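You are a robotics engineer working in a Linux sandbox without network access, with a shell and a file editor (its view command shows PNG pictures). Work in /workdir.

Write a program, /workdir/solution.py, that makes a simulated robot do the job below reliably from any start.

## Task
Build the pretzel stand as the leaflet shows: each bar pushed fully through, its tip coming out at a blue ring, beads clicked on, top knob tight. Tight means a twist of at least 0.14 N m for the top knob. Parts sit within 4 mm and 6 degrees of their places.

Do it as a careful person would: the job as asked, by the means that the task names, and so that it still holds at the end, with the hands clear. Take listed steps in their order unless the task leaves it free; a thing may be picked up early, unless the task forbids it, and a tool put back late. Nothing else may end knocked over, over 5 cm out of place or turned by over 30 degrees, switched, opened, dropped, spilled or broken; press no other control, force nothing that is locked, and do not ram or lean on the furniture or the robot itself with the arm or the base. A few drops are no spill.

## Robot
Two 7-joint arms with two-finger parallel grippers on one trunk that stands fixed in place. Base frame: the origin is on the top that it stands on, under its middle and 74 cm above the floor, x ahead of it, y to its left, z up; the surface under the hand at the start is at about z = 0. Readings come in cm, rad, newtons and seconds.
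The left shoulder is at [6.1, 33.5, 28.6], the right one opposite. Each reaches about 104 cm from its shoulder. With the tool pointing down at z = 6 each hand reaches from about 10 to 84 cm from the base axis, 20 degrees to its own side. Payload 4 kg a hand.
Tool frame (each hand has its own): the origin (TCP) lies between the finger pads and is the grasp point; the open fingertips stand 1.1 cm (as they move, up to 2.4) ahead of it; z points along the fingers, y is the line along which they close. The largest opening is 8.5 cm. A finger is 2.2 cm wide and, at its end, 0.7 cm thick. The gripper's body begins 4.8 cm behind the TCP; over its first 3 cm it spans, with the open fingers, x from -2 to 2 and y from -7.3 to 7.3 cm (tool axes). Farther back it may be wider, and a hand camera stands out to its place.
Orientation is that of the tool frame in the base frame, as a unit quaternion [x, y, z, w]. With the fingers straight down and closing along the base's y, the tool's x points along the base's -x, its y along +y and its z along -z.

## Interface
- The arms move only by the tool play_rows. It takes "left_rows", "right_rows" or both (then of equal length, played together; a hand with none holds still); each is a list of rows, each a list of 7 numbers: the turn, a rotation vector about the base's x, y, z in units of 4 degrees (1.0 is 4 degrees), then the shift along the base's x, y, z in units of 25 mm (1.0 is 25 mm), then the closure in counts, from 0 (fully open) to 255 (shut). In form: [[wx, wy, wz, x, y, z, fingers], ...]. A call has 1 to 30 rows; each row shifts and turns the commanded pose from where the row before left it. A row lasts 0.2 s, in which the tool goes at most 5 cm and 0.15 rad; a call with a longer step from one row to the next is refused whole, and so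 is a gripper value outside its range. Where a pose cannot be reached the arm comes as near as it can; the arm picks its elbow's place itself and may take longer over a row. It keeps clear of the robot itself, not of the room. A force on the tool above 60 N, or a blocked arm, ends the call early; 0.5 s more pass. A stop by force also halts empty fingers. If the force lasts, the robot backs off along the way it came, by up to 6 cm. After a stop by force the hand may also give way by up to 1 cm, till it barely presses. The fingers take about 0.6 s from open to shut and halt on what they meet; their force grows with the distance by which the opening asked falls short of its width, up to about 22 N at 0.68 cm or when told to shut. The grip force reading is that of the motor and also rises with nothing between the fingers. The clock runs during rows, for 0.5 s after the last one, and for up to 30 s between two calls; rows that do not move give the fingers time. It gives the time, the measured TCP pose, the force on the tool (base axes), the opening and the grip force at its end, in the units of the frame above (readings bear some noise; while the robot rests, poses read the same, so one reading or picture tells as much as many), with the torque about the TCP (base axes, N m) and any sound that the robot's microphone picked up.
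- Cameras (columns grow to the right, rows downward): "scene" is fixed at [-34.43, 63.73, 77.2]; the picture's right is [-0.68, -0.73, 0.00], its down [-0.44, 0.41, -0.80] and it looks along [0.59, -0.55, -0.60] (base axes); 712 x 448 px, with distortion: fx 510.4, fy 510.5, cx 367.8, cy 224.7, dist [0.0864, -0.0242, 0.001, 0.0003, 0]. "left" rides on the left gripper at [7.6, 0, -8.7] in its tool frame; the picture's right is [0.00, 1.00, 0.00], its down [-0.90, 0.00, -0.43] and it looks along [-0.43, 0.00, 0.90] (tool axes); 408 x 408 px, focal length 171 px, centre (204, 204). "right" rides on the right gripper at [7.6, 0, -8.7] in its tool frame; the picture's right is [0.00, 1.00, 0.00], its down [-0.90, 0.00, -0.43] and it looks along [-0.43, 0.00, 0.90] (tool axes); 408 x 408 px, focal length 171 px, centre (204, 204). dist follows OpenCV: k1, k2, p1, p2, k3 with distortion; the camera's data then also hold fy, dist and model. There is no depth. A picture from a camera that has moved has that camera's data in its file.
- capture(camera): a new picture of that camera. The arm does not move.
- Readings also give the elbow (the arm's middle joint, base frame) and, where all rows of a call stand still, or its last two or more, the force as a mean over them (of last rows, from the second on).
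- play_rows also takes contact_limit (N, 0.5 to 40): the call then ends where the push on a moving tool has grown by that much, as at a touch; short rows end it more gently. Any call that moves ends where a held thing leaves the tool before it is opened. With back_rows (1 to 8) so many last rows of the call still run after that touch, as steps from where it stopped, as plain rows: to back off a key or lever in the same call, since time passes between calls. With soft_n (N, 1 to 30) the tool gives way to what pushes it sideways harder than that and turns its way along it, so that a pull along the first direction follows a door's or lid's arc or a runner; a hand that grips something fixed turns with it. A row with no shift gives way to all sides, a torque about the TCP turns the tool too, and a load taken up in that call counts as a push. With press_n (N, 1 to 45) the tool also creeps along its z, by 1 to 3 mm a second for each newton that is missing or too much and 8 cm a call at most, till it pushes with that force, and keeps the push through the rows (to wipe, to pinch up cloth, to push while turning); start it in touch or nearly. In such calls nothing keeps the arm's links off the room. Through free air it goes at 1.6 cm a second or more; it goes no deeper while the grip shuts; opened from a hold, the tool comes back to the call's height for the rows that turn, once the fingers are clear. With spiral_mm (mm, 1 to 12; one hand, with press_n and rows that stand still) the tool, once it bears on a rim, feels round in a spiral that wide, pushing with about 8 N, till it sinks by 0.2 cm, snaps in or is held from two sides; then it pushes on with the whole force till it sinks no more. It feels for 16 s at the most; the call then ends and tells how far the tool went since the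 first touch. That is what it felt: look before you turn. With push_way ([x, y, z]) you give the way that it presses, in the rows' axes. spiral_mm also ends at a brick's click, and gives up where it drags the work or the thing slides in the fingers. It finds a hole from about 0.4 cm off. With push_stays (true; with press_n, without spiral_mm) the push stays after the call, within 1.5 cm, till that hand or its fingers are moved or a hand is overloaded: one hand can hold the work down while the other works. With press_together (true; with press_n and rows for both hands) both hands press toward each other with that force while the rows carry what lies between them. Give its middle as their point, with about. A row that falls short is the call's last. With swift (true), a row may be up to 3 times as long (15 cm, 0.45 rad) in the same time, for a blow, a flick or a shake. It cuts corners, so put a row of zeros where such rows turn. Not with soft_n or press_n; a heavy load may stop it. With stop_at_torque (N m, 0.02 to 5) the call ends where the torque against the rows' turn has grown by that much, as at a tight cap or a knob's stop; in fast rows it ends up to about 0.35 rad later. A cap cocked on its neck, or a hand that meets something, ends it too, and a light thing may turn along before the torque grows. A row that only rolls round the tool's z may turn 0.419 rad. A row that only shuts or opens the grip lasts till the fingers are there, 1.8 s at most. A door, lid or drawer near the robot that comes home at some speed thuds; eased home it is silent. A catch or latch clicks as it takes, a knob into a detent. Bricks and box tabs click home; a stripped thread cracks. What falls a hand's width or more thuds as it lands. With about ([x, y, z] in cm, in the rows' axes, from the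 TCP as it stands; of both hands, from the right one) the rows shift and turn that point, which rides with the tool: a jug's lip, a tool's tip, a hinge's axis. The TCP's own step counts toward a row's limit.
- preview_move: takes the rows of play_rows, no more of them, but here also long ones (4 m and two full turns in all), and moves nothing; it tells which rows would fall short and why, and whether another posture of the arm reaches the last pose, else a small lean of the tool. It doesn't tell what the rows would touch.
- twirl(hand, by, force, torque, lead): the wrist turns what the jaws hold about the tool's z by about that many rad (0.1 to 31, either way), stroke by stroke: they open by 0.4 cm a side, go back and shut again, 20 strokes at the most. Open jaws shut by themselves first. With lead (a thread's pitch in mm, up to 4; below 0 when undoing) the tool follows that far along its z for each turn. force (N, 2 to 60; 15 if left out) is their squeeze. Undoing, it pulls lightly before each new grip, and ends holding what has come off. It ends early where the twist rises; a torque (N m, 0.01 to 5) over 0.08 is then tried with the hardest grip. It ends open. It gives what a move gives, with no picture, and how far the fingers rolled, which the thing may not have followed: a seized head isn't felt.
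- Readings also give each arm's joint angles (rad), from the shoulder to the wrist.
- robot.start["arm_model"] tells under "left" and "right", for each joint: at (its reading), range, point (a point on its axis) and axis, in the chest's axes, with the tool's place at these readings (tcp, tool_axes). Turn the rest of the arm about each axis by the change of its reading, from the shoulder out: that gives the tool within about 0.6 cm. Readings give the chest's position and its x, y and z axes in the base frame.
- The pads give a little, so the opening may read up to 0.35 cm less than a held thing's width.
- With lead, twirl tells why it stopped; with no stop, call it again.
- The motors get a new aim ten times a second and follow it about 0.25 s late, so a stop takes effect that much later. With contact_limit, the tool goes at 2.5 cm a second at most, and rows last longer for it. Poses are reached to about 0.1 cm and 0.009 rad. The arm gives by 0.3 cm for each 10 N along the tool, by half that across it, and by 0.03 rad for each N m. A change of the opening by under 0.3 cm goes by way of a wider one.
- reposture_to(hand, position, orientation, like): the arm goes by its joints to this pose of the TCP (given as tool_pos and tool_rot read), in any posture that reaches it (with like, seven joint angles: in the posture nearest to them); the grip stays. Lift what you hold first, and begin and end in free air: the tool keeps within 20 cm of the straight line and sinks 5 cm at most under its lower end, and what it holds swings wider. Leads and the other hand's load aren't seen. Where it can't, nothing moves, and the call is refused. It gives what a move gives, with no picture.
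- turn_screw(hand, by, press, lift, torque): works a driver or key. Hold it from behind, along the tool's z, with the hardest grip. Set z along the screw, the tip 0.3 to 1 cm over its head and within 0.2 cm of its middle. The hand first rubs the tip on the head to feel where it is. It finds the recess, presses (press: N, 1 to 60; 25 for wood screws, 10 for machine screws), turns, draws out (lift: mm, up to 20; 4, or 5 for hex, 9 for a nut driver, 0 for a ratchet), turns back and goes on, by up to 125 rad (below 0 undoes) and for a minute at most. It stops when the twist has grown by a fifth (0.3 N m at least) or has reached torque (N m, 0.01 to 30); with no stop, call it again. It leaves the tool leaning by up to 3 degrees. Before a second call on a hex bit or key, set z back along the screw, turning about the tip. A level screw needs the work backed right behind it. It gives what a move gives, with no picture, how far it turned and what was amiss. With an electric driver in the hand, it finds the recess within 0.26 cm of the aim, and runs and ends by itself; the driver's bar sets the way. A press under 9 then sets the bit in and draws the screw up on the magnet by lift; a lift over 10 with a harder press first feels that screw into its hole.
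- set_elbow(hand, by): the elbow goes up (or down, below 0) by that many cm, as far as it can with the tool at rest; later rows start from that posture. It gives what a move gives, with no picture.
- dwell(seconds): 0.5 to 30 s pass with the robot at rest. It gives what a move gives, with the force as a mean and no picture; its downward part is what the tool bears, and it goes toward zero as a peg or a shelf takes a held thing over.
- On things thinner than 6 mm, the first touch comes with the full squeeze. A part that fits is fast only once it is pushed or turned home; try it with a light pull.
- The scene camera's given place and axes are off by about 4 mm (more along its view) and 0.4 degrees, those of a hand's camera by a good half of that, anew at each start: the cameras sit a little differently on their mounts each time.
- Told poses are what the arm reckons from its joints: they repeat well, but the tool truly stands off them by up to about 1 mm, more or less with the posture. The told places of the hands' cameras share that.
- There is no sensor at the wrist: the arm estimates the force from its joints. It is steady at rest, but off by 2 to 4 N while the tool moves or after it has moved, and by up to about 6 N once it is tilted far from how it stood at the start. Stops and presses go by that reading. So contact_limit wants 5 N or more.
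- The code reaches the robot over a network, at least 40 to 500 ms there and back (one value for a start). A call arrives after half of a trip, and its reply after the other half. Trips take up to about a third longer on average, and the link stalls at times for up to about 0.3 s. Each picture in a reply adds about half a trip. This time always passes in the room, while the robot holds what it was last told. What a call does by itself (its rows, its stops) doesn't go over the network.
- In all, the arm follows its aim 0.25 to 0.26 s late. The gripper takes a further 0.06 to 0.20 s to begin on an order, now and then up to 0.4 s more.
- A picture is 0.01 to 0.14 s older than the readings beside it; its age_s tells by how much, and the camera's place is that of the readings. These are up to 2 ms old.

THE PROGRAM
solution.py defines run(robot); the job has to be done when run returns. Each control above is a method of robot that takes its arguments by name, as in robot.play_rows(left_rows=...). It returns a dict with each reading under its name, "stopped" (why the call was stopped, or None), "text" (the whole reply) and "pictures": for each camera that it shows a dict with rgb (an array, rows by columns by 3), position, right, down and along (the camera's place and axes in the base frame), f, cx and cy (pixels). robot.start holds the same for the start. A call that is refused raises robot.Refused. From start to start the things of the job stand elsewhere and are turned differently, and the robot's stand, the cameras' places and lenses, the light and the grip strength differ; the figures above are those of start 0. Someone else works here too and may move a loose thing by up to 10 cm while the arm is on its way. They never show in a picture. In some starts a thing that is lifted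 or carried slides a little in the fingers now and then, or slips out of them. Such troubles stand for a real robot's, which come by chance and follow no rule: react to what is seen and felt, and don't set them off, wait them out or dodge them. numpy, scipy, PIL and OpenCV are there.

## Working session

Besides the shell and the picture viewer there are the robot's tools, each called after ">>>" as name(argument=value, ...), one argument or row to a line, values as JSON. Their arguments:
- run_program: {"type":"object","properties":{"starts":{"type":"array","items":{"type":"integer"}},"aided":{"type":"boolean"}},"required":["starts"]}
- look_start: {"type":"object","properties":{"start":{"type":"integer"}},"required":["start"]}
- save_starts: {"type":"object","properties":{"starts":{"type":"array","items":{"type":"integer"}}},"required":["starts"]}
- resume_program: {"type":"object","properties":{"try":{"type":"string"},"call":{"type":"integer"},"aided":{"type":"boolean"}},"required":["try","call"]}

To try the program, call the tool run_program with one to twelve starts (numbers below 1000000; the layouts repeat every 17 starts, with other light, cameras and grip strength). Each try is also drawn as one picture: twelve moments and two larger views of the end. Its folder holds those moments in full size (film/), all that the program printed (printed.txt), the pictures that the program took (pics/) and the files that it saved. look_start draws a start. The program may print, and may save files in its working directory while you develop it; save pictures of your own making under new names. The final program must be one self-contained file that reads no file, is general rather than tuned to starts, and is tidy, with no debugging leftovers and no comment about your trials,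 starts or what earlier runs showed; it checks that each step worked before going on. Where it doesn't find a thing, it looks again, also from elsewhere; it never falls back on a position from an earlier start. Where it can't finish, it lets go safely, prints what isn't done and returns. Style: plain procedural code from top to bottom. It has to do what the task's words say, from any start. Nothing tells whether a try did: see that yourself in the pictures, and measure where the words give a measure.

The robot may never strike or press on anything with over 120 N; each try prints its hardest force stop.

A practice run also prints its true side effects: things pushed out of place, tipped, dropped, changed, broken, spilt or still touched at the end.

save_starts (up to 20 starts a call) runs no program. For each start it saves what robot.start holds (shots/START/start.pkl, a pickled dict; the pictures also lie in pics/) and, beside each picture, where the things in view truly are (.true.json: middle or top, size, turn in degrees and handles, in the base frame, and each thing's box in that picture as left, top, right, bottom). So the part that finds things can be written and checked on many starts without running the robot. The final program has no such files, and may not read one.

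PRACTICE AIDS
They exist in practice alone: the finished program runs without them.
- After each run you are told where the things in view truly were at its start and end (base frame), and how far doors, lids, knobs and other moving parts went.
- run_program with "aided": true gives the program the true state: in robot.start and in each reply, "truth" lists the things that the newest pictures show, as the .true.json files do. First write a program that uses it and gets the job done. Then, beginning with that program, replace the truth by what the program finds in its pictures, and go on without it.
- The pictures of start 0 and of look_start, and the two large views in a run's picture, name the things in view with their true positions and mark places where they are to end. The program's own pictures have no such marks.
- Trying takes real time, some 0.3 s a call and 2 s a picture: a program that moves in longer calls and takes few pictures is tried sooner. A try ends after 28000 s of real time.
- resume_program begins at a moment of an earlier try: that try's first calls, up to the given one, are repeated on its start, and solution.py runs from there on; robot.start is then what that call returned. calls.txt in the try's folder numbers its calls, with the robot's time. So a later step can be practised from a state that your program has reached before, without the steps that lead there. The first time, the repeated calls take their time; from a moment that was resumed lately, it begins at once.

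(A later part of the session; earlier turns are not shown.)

```bash
cd /workdir && ls && ls runs | tail -20 && wc -l core.py arm.py see.py job.py dbg.py && cat job.py
```

```text
__pycache__
arm.py
core.py
dbg.py
e1.py
e2.py
e3.py
e3lib.py
e4.py
e5.py
e6.py
e7.py
e8.py
exp.py
job.py
lib0.py
mk.sh
old
pics
runs
see.py
shots
solution.py
st.py
start0
state_.py
t1.py
tmp
026_start9
027_start27
027_start29
027_start30
027_start31
027_start32
027_start33
028_start0
028_start2
028_start3
028_start5
029_start0
029_start2
029_start3
029_start5
030_start1
030_start10
030_start11
030_start3
030_start8
  273 core.py
  354 arm.py
  272 see.py
  624 job.py
   95 dbg.py
 1618 total


# ---------------------------------------------------------------- looking closely

def watch(hand, target, azimuths, elevations=(40, 30, 50), ranges=(19, 23)):
    """A picture of the target from the first of these directions that the hand can take."""
    open_to(hand, 8.5)
    options = []
    for (i, azimuth), (j, elevation), (k, distance), (m, up) in product(*map(enumerate, (azimuths, elevations, ranges, (Z, -Z)))):
        out = (turn(Z, azimuth) @ turn(Y, -elevation))[:3, 0]
        camera = frame(target + distance * out, -out, np.cross(up, out)) @ turn(X, -14)
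        options.append(Record(cost=0.2 * i + 0.4 * j + 0.3 * k + 0.2 * m, course=[camera @ inverse(MOUNT)]))
    go(hand, options)
    return look(hand)


def confirm(views, doubts):
    """Fits things anew to fresh pictures. The first picture's arm sets the frame; another arm may differ a little."""
    views = [view if view.hand == views[0].hand else copy(view, mount=copy(view.mount)) for view in views]
    mounts = {view.mount: [0.15, 0.15, 0.15, 0.1, 0.1, 0.1] for view in views if view.hand != views[0].hand}
    others = {near: None for thing in doubts for near in neighbours(thing)}
    fit(views, {**doubts, **mounts}, others)
    if min(thing.match for thing in doubts) < 0.7:
        wider = {thing: np.multiply(doubt, 3) for thing, doubt in doubts.items()}
        fit(views, {**wider, **mounts}, others, reaches=(18, 14, 10, 7, 5, 3, 2, 1.5, 1.5))
    for hand, load in state.load.items():
        if load in doubts:
            load.in_hand = inverse(tool(hand)) @ load.pose
    for thing in doubts:
        if thing.match < 0.45:
            raise Trouble(f"the {thing.kind} is not where it was expected")


def examine(thing):
    """Finds out from three sides which way up a bead or the knob lies."""
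    hand = min(HANDS, key=lambda hand: np.linalg.norm(thing.pose[:2, 3] - state.arms[hand]["point"][0][:2]) - 25 * (hand == "right"))
    park(other(hand))
    views = []
    for azimuth in (0, 120, 240):
        try:
            views.append(watch(hand, thing.pose[:3, 3], azimuth + np.array([0, 25, -25, 50, -50]), (40, 60), (15, 18, 22)))
        except Trouble:
            continue
    place = shift(thing.pose[:3, 3])
    poses = [place, place @ turn(X, 180)] + [place @ turn(Z, a) @ turn(Y, 100) for a in range(0, 360, 30)]
    found = best_fit(thing, poses, views, lambda trial: {trial: [0.4, 0.4, 0.4, 12, 12, 0]}, neighbours(thing))
    if found.match < 0.5:
        raise Trouble(f"the {thing.kind} is not where it was expected")
    thing.upright = found.pose[2, 2] > 0.85
    thing.pose = shift(found.pose[:3, 3]) if thing.upright else found.pose


# ---------------------------------------------------------------- picking up and putting down

def grip(at, lean, back, flip=0):
    """The tool's pose on a part: it comes from the part's x side, leans toward its z and aims at this point of its axis."""
    return shift(0, 0, at) @ frame([0, 0, 0], -X, Z) @ turn(Y, lean) @ shift(0, 0, -back) @ turn(Z, flip)


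BAR_GRIP, BEAD_GRIP, KNOB_GRIP = grip(-1.6, 45, 1.7), grip(0.74, -45, 1.28, 180), grip(0, -90, 0.9)
WORK_GRIPS = {"post": grip(9, -45, 1.84, 180), "bar": BAR_GRIP, "bead": BEAD_GRIP, "knob": KNOB_GRIP}


def off_table(pose, width):
    """The tool's pose, raised if need be so that the fingertips stay off the table."""
    tips = apply(pose, box((-1.1, 1.1), (-width / 2 - 0.7, width / 2 + 0.7), (fingertip(width),)))
    return shift(0, 0, max(0, 0.2 - tips[:, 2].min())) @ pose


def grasps(kind, pose, grips):
    """Options for taking a part with these grips, from each side of it that is open to a hand."""
    if kind == "post":
        sides = [(0, turn(Z, a)) for a in range(0, 360, 90) if (pose @ turn(Z, a))[2, 0] > 0.6]
    elif kind == "bar" or abs(pose[2, 2]) < 0.85:
        top = turn(Z, heading(pose[2, :2]))
        sides = [(abs(a) / 12, top @ turn(Z, a)) for a in ((0, 20, -20, 35, -35) if kind == "bar" else (0,))]
    else:
        sides = [(0, turn(Z, a)) for a in range(0, 360, 20)]
    options = []
    for (cost, side), (k, hold) in product(sides, enumerate(grips)):
        goal = off_table(pose @ side @ hold, KINDS[kind].width)
        options.append(Record(cost=cost + 0.3 * k, side=side, grip=hold, course=[goal @ shift(0, 0, -6), goal, shift(0, 0, 6) @ goal]))
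    return options


def can_pick(hand, thing, grips):
    return bool(rank(hand, grasps(thing.kind, thing.pose, grips), [thing], [other(hand)], KINDS[thing.kind].opening))


def take(hand, thing, goal):
    """Moves the open hand in along its fingers and shuts it on a part."""
    move(hand, goal @ shift(0, 0, -2.5))
    settle(hand, goal)
    shut_on(hand, KINDS[thing.kind].width)
    thing.width, thing.in_hand, thing.rested = read(hand, "opening"), inverse(tool(hand)) @ thing.pose, thing.pose
    state.load[hand] = thing


def pick(hand, thing, grips):
    """Takes a part up, after a fresh look at it."""
    about = KINDS[thing.kind]
    options = grasps(thing.kind, thing.pose, grips)
    if not rank(hand, options, [thing], opening=about.opening):
        park(other(hand))
    open_to(hand, about.opening)
    option = go(hand, options, touched=[thing])
    confirm([look(hand)], resting(thing))
    goal = off_table(thing.pose @ option.side @ option.grip, about.width)
    if thing.kind != "post":
        thing.pose = thing.pose @ option.side
    take(hand, thing, goal)
    glide(hand, 6 * Z, limit=None)
    confirm([look(hand)], held(hand))


def carried(hand, pose):
    """The tool's pose that brings its load to this pose."""
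    return pose @ inverse(state.load[hand].in_hand)


def from_path(balls, start, end):
    """How far these balls are, along the table, from the straight path between two points."""
    way = (end - start)[:2]
    along = np.clip((balls[:, :2] - start[:2]) @ way / max(way @ way, 1e-6), 0, 1)
    return np.linalg.norm(balls[:, :2] - start[:2] - np.outer(along, way), axis=1) - balls[:, 3]


def free_places(thing, hand):
    """Poses on the bare table, out of the stand's way, from which the part can be taken for its job."""
    about = KINDS[thing.kind]
    if thing.kind == "post":
        rest = about.rests[0] @ turn(Z, -90 * round(heading(thing.rested[2, :2]) / 90))
    else:
        rest = shift(-1, 0, 0.9) @ turn(Y, 2) @ LYING if thing.kind == "bar" else about.rests[0]
    balls = np.vstack([obstacles(hand, [other(hand)]), shoulders()])
    start, end = state.foot.pose[:3, 3], (state.site or state.foot).pose[:3, 3]
    wanted = np.array([34, 38 if about.hand == "left" else -20, 0]) + state.random.normal(0, 5 * state.variety, 3)
    spots = sorted(CELLS[::10, ::10].reshape(-1, 3), key=lambda spot: np.linalg.norm(spot - wanted))
    for spot, a in product(spots, range(0, 360, 30) if len(about.headings) > 1 else [0]):
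        pose = shift(spot) @ turn(Z, a) @ rest
        body = placed(pose, thing.balls)
        if (max(outside(state.table, body[:, :3])) < -8 and min(outside(state.leaflet, body[:, :3])) > 3
                and from_path(body, start, end).min() > 11 and distances(body[None, :, :3], body[:, 3], balls).min() > 3
                and rank(about.hand, grasps(thing.kind, pose, [WORK_GRIPS[thing.kind]])[::5], [thing], [thing, other(about.hand)], about.opening)):
            yield pose


def put_down(hand):
    """Lays the load on a free place; a bead or the knob is turned toward standing upright as far as the grip allows."""
    thing = state.load[hand]
    round_part = thing.kind in ROUND
    tilt = max(0, np.degrees(np.arccos(np.clip(inverse(thing.in_hand)[2, 2], -1, 1) * -1)) - 48) if round_part else 0
    options = []
    for k, place in enumerate(islice(free_places(thing, hand), 150)):
        poses = [place @ turn(Z, a) @ turn(Y, -tilt) for a in (range(0, 360, 30) if round_part else [0])]
        ways = [Record(cost=0.1 * k, pose=pose, course=[shift(0, 0, 5) @ goal, goal, goal @ shift(0, 0, -5)])
                for pose in poses for goal in [off_table(carried(hand, pose), thing.width)]]
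        if rank(hand, ways, absent=[other(hand)]):
            options += ways
        if len(options) >= 4 * len(ways):
            break
    if not options:
        raise Trouble(f"there is no free place for the {thing.kind}")
    option = go(hand, options)
    confirm([look(hand)], held(hand))
    glide(hand, *gap(tool(hand), off_table(carried(hand, option.pose), thing.width)), pace=0.5, limit=7)
    open_to(hand, KINDS[thing.kind].opening)
    withdraw(hand, 5)
    thing.pose = shift(*thing.pose[:2, 3], option.pose[2, 3]) @ frame([0, 0, 0], option.pose[:3, 2], option.pose[:3, 0])
    thing.upright = thing.upright and thing.pose[2, 2] > 0.99


def shift_aside(thing):
    """Brings a part to a handier place, with whichever hand and grip can get at it."""
    if thing.kind not in ROUND:
        at, back = (11.5, 1.5) if thing.kind == "post" else (-1.6, 1.7)
        grips = [grip(at, lean, back, flip) for lean in (0, 25, -25, 45, -45) for flip in (0, 180)]
    elif thing.upright:
        grips = [grip(0, -90, 1.6), grip(0.74, -45, 1.28)]
    else:
        tilt = np.degrees(np.arccos(np.clip(thing.pose[2, 2], -1, 1)))
        grips = [grip(0, tilt - lean - 90, KINDS[thing.kind].width / -2 + 2.95, flip) for lean in (45, 30, 10, -20) for flip in (0, 180)]
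    hand = KINDS[thing.kind].hand
    hands = [hand for hand in (hand, other(hand)) if can_pick(hand, thing, grips)]
    if not hands:
        raise Trouble(f"no hand can get at the {thing.kind}")
    pick(hands[0], thing, grips)
    put_down(hands[0])


def make_ready(kind):
    """A part of this kind that lies so that its hand can take it for the job; one is shifted if there is none."""
    for _ in range(5):
        parts = sorted(loose(kind), key=lambda thing: (kind in ROUND and not thing.upright, -thing.pose[0, 3]))
        if not parts:
            raise Trouble(f"no {kind} is to be seen")
        for thing in parts:
            if kind in ROUND and not thing.upright:
                examine(thing)
            if (thing.upright or kind not in ROUND) and can_pick(KINDS[kind].hand, thing, [WORK_GRIPS[kind]]):
                return thing
        shift_aside(parts[state.troubles % len(parts)])
    raise Trouble(f"the {kind} could not be brought within reach")


def fetch(thing):
    pick(KINDS[thing.kind].hand, thing, [WORK_GRIPS[thing.kind]])


# ---------------------------------------------------------------- the post

def set_post():
    """Stands the post in the foot's socket."""
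    post, foot = make_ready("post"), state.foot
    park("left")
    fetch(post)
    option = go("right", [Record(cost=0, side=turn(Z, a), course=[carried("right", foot.pose @ turn(Z, a) @ shift(0, 0, z)) for z in (7, 0)])
                          for a in range(0, 360, 90)], touched=[foot])
    foot.pose = foot.pose @ option.side
    across = heading(tool("right")[:3, 1])
    try:
        watch("left", apply(foot.pose, [0, 0, 5]), [across + side + a for a in (0, 20, -20, 40, -40) for side in (0, 180)], (25, 35), (22, 27))
        hands = HANDS[::-1]
    except Trouble:
        hands = ["right"]
    for offset in ([0, 0], [0, 0], [0.15, 0], [-0.15, 0], [0, 0.15], [0, -0.15]):
        for _ in range(2):
            confirm([look(hand) for hand in hands], {**held("right"), **resting(foot)})
            settle("right", carried("right", foot.pose @ shift(offset, 3)))
        glide("right", -3.5 * Z, pace=0.3, limit=7)
        if post.pose[2, 3] < foot.pose[2, 3] + 0.8:
            break
        glide("right", 1.5 * Z, limit=None)
    else:
        raise Trouble("the post did not go into the foot")
    open_to("right", 5.5)
    withdraw("right")
    post.pose = foot.pose.copy()
    confirm([look(hand) for hand in hands], {post: [0.3, 0.3, 0.3, 1, 1, 2], foot: [0.3, 0.3, 0.05, 0, 0, 0]})
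    if post.pose[2, 3] > foot.pose[2, 3] + 0.35:
        raise Trouble("the post does not sit fully in the foot")
    state.stand, state.secured = post, 1


def holding(k):
    """The tool's pose on the post while bar k goes in: from the far side, a little above the hole."""
    return turn(Z, ENTRY_SIDES[k] + 180) @ grip(min(HOLE_HEIGHTS[k] + 2.2, 23.2), -45, 1.84, 180)


BACKING, PUSHING = grip(-10.75, 0, 1.2, 180), grip(13.65, 0, 1.2)


def steadying(lean, roll):
    return grip(-8.42, lean, 1.0, roll)


def standing(site, k):
    """The stand's pose at the site when hole k is being worked on."""
    return site.pose @ turn(Z, -ENTRY_SIDES[k])


def choose_site():
    """The place and heading for the stand at which both arms have room for all steps and the least is in the way."""
    start = state.foot.pose[:3, 3]
    small = loose("bead") + loose("knob")
    fixed = np.vstack([obstacles("left", [*small, state.foot, state.stand, "right"]), shoulders()])
    sites = []
    for spot in [start, *CELLS[::7, ::7].reshape(-1, 3) + 3 * Z]:
        if (spot[0] > 15 and outside(state.table, spot) < -16 and outside(state.leaflet, spot * [1, 1, 0]) > 12
                and (from_path(fixed, start, spot) > np.minimum(8.5, from_path(fixed, start, start) - 0.1)).all()):
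            in_way = [thing for thing in small if from_path(placed(thing.pose, thing.balls), start, spot)[0] < 8.3]
            crowding = sum(np.linalg.norm(thing.pose[:2, 3] - spot[:2]) < 12 for thing in small)
            cost = np.linalg.norm(spot[:2] - [37, 3]) / 6 + np.linalg.norm(spot - start) / 30 + 1.5 * len(in_way) + 0.4 * crowding
            sites += [Record(pose=frame(spot, Z, level(90 + a)), in_way=in_way, cost=cost + abs(a) / 12) for a in (0, 12, -12, 24, -24, 36, -36)]
    sites.sort(key=lambda site: site.cost)
    jobs = [("right", 3, [[inverse(entry(3)) @ turn(Z, a) @ shift(0, 0, z) @ KNOB_GRIP for z in (33, 24)] for a in (0, 180)]),
            ("left", 3, [[steadying(80, 0) @ shift(0, 0, d) for d in (-5, 0)]])]
    for k in (0, 3):
        jobs += [("left", k, [[shift(0, 0, d) @ BAR_GRIP for d in (-15, 0)]]), ("left", k, [[BACKING]]), ("right", k, [[PUSHING]]),
                 ("right", k, [[inverse(entry(k)) @ holding(k) @ shift(0, 0, d) for d in (-6, 0)]]),
                 ("right", k, [[shift(0, 0, 15) @ BEAD_GRIP]])]
    for spare, first in product((2.0, 0.5), range(0, min(len(sites), 900), 30)):
        fitting = sites[first:first + 30]
        for hand, k, courses in jobs:
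            options = [Record(cost=0, site=site, course=standing(site, k) @ entry(k) @ np.array(course))
                       for site, course in product(fitting, courses)]
            good = rank(hand, options, absent=[*state.things, other(hand)], opening=4, spare=spare) if options else []
            fitting = [site for site in fitting if any(option.site is site for option in good)]
        if fitting:
            return fitting[0]
    raise Trouble("there is no room to build the stand")


def find_foot(hand):
    confirm([look(hand)], {state.foot: [0.3, 0.3, 0, 0, 0, 0]})
    state.stand.pose = frame(state.foot.pose[:3, 3], Z, state.stand.pose[:3, 0])


def slide_stand():
    """Slides the foot with the post to its site, after clearing the way."""
    state.site = choose_site()
    for thing in state.site.in_way:
        if not thing.upright:
            examine(thing)
        shift_aside(thing)
    way = (state.site.pose[:3, 3] - state.foot.pose[:3, 3]) * [1, 1, 0]
    if np.linalg.norm(way) < 1.5:
        return
    options = []
    for side, lean, by in product(range(0, 360, 90), (-45, -35, -55), range(-120, 121, 40)):
        hold = turn(Z, side) @ grip(4.7, lean, 1.84, 180)
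        course = [shift(way * share) @ state.stand.pose @ turn(Z, by * share) @ hold for share in np.linspace(0, 1, 5)]
        options.append(Record(cost=abs(lean + 45) / 15 + abs(by) / 60, grip=hold, by=by,
                              course=[course[0] @ shift(0, 0, -6), *course, course[-1] @ shift(0, 0, -6)]))
    hand = "right" if rank("right", options, [state.stand, state.foot], ["left"], 5.5) else "left"
    park(other(hand))
    open_to(hand, 5.5)
    option = go(hand, options, touched=[state.stand, state.foot])
    find_foot(hand)
    settle(hand, state.stand.pose @ option.grip)
    shut_on(hand, 3.0)
    goal = shift(way + 0.03 * Z) @ state.stand.pose @ turn(Z, option.by) @ option.grip
    arrived = glide(hand, *gap(state.stand.pose @ option.grip, goal), pace=0.5, limit=18)
    pose = tool(hand) @ inverse(option.grip)
    state.foot.pose = frame([*pose[:2, 3], state.foot.pose[2, 3]], Z, pose[:3, 0])
    state.stand.pose = state.foot.pose.copy()
    open_to(hand, 5.5)
    withdraw(hand)
    if not arrived:
        raise Trouble("the stand met something as it slid")
    find_foot(hand)


def turn_stand(k):
    """Turns the stand by the top of its post till the plain mouth of hole k faces the left arm."""
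    stand = state.stand
    angle = (heading(standing(state.site, k)[:3, 0]) - heading(stand.pose[:3, 0]) + 180) % 360 - 180
    if abs(angle) < 6:
        return
    base = frame(stand.pose[:3, 3], Z, stand.pose[:3, 0])
    options = [Record(cost=abs(by) / 90, by=by, course=[base @ turn(Z, a) @ grip(24.5, -90, 8),
                                                         *[base @ turn(Z, a + by * share) @ grip(24.5, -90, 0) for share in np.linspace(0, 1, 7)]])
               for by in (angle, angle - 360 * np.sign(angle)) for a in range(0, 360, 90)]
    park("left")
    open_to("right", 6.5)
    option = go("right", options, touched=[stand])
    move("right", option.course[1])
    shut_on("right", 3.2)
    start = tool("right")
    glide("right", [0, 0, 0], np.radians(option.by) * Z, limit=None)
    turned = turn(Z, heading(tool("right")[:3, 0]) - heading(start[:3, 0]))
    for thing in state.seated:
        thing.pose = base @ turned @ inverse(base) @ thing.pose
    stand.pose = base @ turned
    open_to("right", 6.5)
    withdraw("right", 8)


# ---------------------------------------------------------------- the bars and their beads

def side_view(k, depth):
    """A picture by the right hand from beside bar k, aimed at this depth along it."""
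    hole = state.stand.pose @ entry(k)
    return watch("right", apply(hole, [0, 0, depth]), [heading(hole[:3, 2]) + side * a for a in (75, 60, 90, 45) for side in (1, -1)])


def hold_post(k):
    goal = state.stand.pose @ holding(k)
    open_to("right", 5.5)
    go("right", [Record(cost=0, course=[goal @ shift(0, 0, -6), goal])], touched=[state.stand, *state.seated])
    settle("right", goal)
    shut_on("right", 3.0)


def at_hole(k, depth, rise=0):
    """The left tool's pose that brings its bar this far short of its seat in hole k."""
    return carried("left", state.stand.pose @ entry(k) @ shift(rise, 0, -depth))


def thread_bar(k):
    """The left hand fetches a bar and enters its tip into hole k, while the right one holds the post."""
    stand = state.stand
    fetch(make_ready("bar"))
    go("left", [Record(cost=0, course=[at_hole(k, depth) for depth in (15, 7, 0)])], touched=[stand])
    side_view(k, -3)
    for _ in range(2):
        confirm([look("left"), look("right")], {**held("left"), stand: STAND_DOUBT})
        settle("left", at_hole(k, 12.8))
    hold_post(k)
    for rise in (0, 0.15, -0.15, 0.3, -0.3):
        confirm([look("left")], {state.load["left"]: [0.02, 0.1, 0.02, 1, 0.1, 0], stand: [0.3, 0.3, 0, 0.3, 0.3, 1]})
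        settle("left", at_hole(k, 12.2, rise))
        way = (stand.pose @ entry(k))[:3, 2]
        if glide("left", 3.2 * way, pace=0.3, limit=7):
            return
        glide("left", -1.5 * way, limit=None)
    raise Trouble("the bar did not go into its hole")


def short_of_seat(bar, k):
    return -(inverse(state.stand.pose @ entry(k)) @ bar.pose)[2, 3]


def set_bar(k):
    """Pushes a bar fully through hole k: a new one, or one that hangs in there already. The right hand stays on the post."""
    if state.seated:
        bar = state.seated[0]
        confirm([side_view(k, 0)], {state.stand: STAND_DOUBT, bar: [0.3, 0.3, 0.5, 2, 2, 0]})
        hold_post(k)
        if short_of_seat(bar, k) < 0.3:
            return
        open_to("left", KINDS["bar"].opening)
        go("left", [Record(cost=0, course=[bar.pose @ BAR_GRIP @ shift(0, 0, d) for d in (-6, 0)])], touched=[state.stand, bar])
        take("left", bar, bar.pose @ BAR_GRIP)
        settle("left", at_hole(k, short_of_seat(bar, k)))
    else:
        thread_bar(k)
    bar, way = state.load["left"], (state.stand.pose @ entry(k))[:3, 2]
    for _ in range(3):
        if short_of_seat(bar, k) > 0.3:
            glide("left", (short_of_seat(bar, k) + 0.3) * way, pace=0.4, limit=9)
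    open_to("left", KINDS["bar"].opening)
    withdraw("left")
    state.seated = [bar, *state.seated[1:]]
    if short_of_seat(bar, k) > 0.5:
        raise Trouble("the bar stuck in its hole")


def push_along(hand, bar, fingers, distance, limit):
    """Brings the side of the shut fingers against an end of a bar and pushes on by this distance, or till they meet limit N."""
    way = -np.sign(fingers[2, 3]) * Z
    open_to(hand, 0)
    option = go(hand, [Record(cost=abs(a) / 30, course=[bar @ turn(Z, a) @ shift(way * step) @ fingers for step in (-2, distance)])
                       for a in (0, 25, -25, 50, -50, 70, -70)], touched=[state.stand, *state.seated])
    settle(hand, option.course[0] @ shift(-1.2, 0, 0))
    return not glide(hand, *gap(tool(hand), option.course[1]), pace=0.15, limit=limit)


def set_bead(bar, bead):
    """Presses the bead in the right hand onto the tip of a bar whose head is backed by the left hand."""

    def before_tip(distance, roll=0, offset=(0, 0)):
        return carried("right", bar.pose @ shift(offset, 12.55 + distance) @ turn(Z, roll))

    option = go("right", [Record(cost=abs(b - a - 75) / 10 + abs(a + b) / 60,
                                 course=[*[before_tip(2.5, roll) for roll in np.linspace(a, b, 4)], before_tip(-1.5)])
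                          for a, b in product(range(-60, 1, 15), range(0, 61, 15))], touched=[bar])
    views = [look("right")]
    for pose in option.course[1:4]:
        move("right", pose, None)
    views.append(look("right"))
    confirm(views, {bar: [0.3, 0.3, 0.3, 1.5, 1.5, 0]})
    move("right", before_tip(1.0), None)
    way = -bar.pose[:3, 2]
    for offset in ([0, 0], [0.25, 0], [-0.25, 0], [0, 0.25], [0, -0.25], [0.5, 0], [-0.5, 0]):
        confirm([look("right")], held("right"))
        settle("right", before_tip(0.5, 0, offset))
        glide("right", 2.2 * way, pace=0.15, limit=6)
        if state.snapped or (inverse(bar.pose) @ bead.pose)[2, 3] < 12.55 - 0.6:
            break
        glide("right", -1.2 * way, limit=None)
    else:
        raise Trouble("the bead did not go onto the bar")
    if not state.snapped:
        glide("right", 0.9 * way, pace=0.15, limit=10)
    glide("right", -0.5 * way, pace=0.25, limit=None)
    open_to("right", 4)
    withdraw("right")
    bead.pose = bar.pose @ shift(0, 0, 11.5)
    state.seated.append(bead)


def secure(parts):
    """From now on these parts count as one body with the stand."""
    for thing in parts:
        seat = inverse(state.stand.pose) @ thing.pose
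        state.stand.shape = state.stand.shape + [piece(part.colour, apply(seat, part.corners)) for part in thing.shape if part.facing is None]
        state.stand.balls = np.vstack([state.stand.balls, placed(seat, thing.balls)])
        state.things.remove(thing)
    state.secured += len(parts)
    state.seated, state.snapped = [], False


def build_level(k):
    """Bar k goes through the post and its bead is clicked on."""
    turn_stand(k)
    if len(state.seated) < 2:
        state.snapped = False
        make_ready("bead")
    set_bar(k)
    bar, hole = state.seated[0], state.stand.pose @ entry(k)
    push_along("left", hole, BACKING, 0.7, 6)
    glide("left", -0.2 * hole[:3, 2], limit=None)
    bar.pose, backing = hole, tool("left")
    open_to("right", 5.5)
    withdraw("right")
    if len(state.seated) < 2:
        fetch(make_ready("bead"))
        if np.linalg.norm(gap(tool("left"), backing)[0]) > 0.5:
            open_to("left", 0)
            go("left", [Record(cost=0, course=[shift(-2 * hole[:3, 2]) @ backing, backing])], touched=[bar])
            settle("left", backing)
        set_bead(bar, state.load["right"])
    bead = state.seated[1]
    if not state.snapped:
        push_along("right", bar.pose, PUSHING, 1.2, 20)
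        glide("right", 2.5 * hole[:3, 2], limit=None)
    glide("left", 0.15 * hole[:3, 2], limit=None)
    glide("left", -2.5 * hole[:3, 2], limit=None)
    park("left")
    bead.pose = bar.pose @ shift(0, 0, 11.5)
    confirm([side_view(k, 1.5)], {state.stand: STAND_DOUBT, bar: [0.1, 0.1, 0.4, 1.5, 1.5, 0], bead: [0.2, 0.2, 0.4, 0, 0, 0]})
    if (inverse(bar.pose) @ bead.pose)[2, 3] > 11.5 + (0.4 if state.snapped else 0.12):
        raise Trouble("the bead has not clicked home")
    secure([bar, bead])


# ---------------------------------------------------------------- the knob

def screw_on_knob():
    """Screws the knob tight while the left hand keeps the stand from turning by the head of the top bar."""
    stand = state.stand
    turn_stand(3)
    knob = state.seated[0] if state.seated else make_ready("knob")
    park("left")
    if state.seated:
        open_to("right", 5.2)
    else:
        fetch(knob)
    bar = stand.pose @ entry(3)
    open_to("left", 4.5)
    option = go("left", [Record(cost=abs(lean - 80) / 20 + abs(roll) / 90, grip=hold, course=[bar @ hold @ shift(0, 0, -5), bar @ hold])
                         for lean in (80, 90, 65) for roll in (0, 180) for hold in [steadying(lean, roll)]], touched=[stand])
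    confirm([look("left")], {stand: STAND_DOUBT})
    settle("left", stand.pose @ entry(3) @ option.grip)
    shut_on("left", 2.3)
    top = frame(apply(stand.pose, [0, 0, 27.6]), Z, bar[:3, 2])
    go("right", [Record(cost=abs(np.cos(np.radians(a))), course=[top @ turn(Z, a) @ shift(0, 0, z) @ KNOB_GRIP for z in (4, 0)])
                 for a in range(0, 360, 30)], touched=[stand, knob])
    if state.seated:
        confirm([look("right"), look("left")], {stand: STAND_DOUBT, knob: [0.3, 0.3, 0.3, 0, 0, 0]})
        settle("right", frame(knob.pose[:3, 3], Z, -tool("right")[:3, 0]) @ KNOB_GRIP)
    else:
        for _ in range(2):
            confirm([look("right"), look("left")], {stand: STAND_DOUBT, **held("right")})
            settle("right", shift(apply(stand.pose, [0, 0, 28.3]) - knob.pose[:3, 3]) @ tool("right"))
        glide("right", -1.5 * Z, pace=0.15, limit=5)
        state.load["right"], state.seated = None, [knob]
    for _ in range(6):
        reply = call("twirl", hand="right", by=12, force=20, torque=0.25, lead=1.0)
        if reply["stopped"]:
            break
    state.closure["right"] = 0
    open_to("right", 5.5)
    withdraw("right")
    knob.pose = stand.pose @ SEATS[-1][1]
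    confirm([look("left"), look("right")], {stand: STAND_DOUBT, knob: [0.2, 0.2, 0.4, 0, 0, 0]})
    open_to("left", 4.5)
    withdraw("left")
    if "torque asked for" not in str(reply["stopped"]) or (inverse(stand.pose) @ knob.pose)[2, 3] > 26.8 + 0.3:
        raise Trouble("the knob is not tight on the post")
    secure([knob])


# ---------------------------------------------------------------- the whole job

def begin(robot):
    state.robot, state.reading = robot, robot.start
    state.arms, state.chest = robot.start["arm_model"], np.array(robot.start["chest position"])
    state.closure = {hand: 0 for hand in HANDS}
    state.load = {hand: None for hand in HANDS}
    state.mount = {hand: Record(pose=np.eye(4), shape=None, known=False) for hand in HANDS}
    state.things, state.seated, state.clutter = [], [], np.zeros((0, 4))
    state.stand = state.site = None
    state.secured = state.troubles = state.variety = 0
    state.snapped = False
    state.table_tone = {}
    state.leaflet = np.array([plane(-X, 25 * X), plane(Z, 28 * Z)])
    state.random = np.random.default_rng(0)


def let_go():
    """Frees both hands: loads are laid down, holds are opened."""
    for hand in HANDS:
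        if not state.load[hand]:
            if read(hand, "opening") > 0.5:
                open_to(hand, min(8.5, read(hand, "opening") + 2))
            if clearance(hand, read(hand, "joint angles")[None], obstacles(hand), read(hand, "opening")) < 1:
                withdraw(hand)
    for hand in HANDS:
        if state.load[hand]:
            put_down(hand)


def build():
    if not state.stand:
        set_post()
    if state.secured == 1 and not state.seated:
        slide_stand()
    for k in range(4):
        if state.secured == 1 + 2 * k:
            build_level(k)
    if state.secured < len(SEATS):
        screw_on_knob()
    for hand in HANDS:
        park(hand)


def run(robot):
    begin(robot)
    for hand in HANDS:
        glide(hand, (HIGH - tool(hand)[2, 3]) * Z, limit=None)
    find_room(shares([look(hand) for hand in HANDS], 0))
    while state.troubles < 12:
        try:
            let_go()
            survey()
            build()
            print("The pretzel stand is built.")
            return
        except Trouble as trouble:
            print(f"Trouble: {trouble}.")
            state.troubles += 1
            state.variety = 0.5
```

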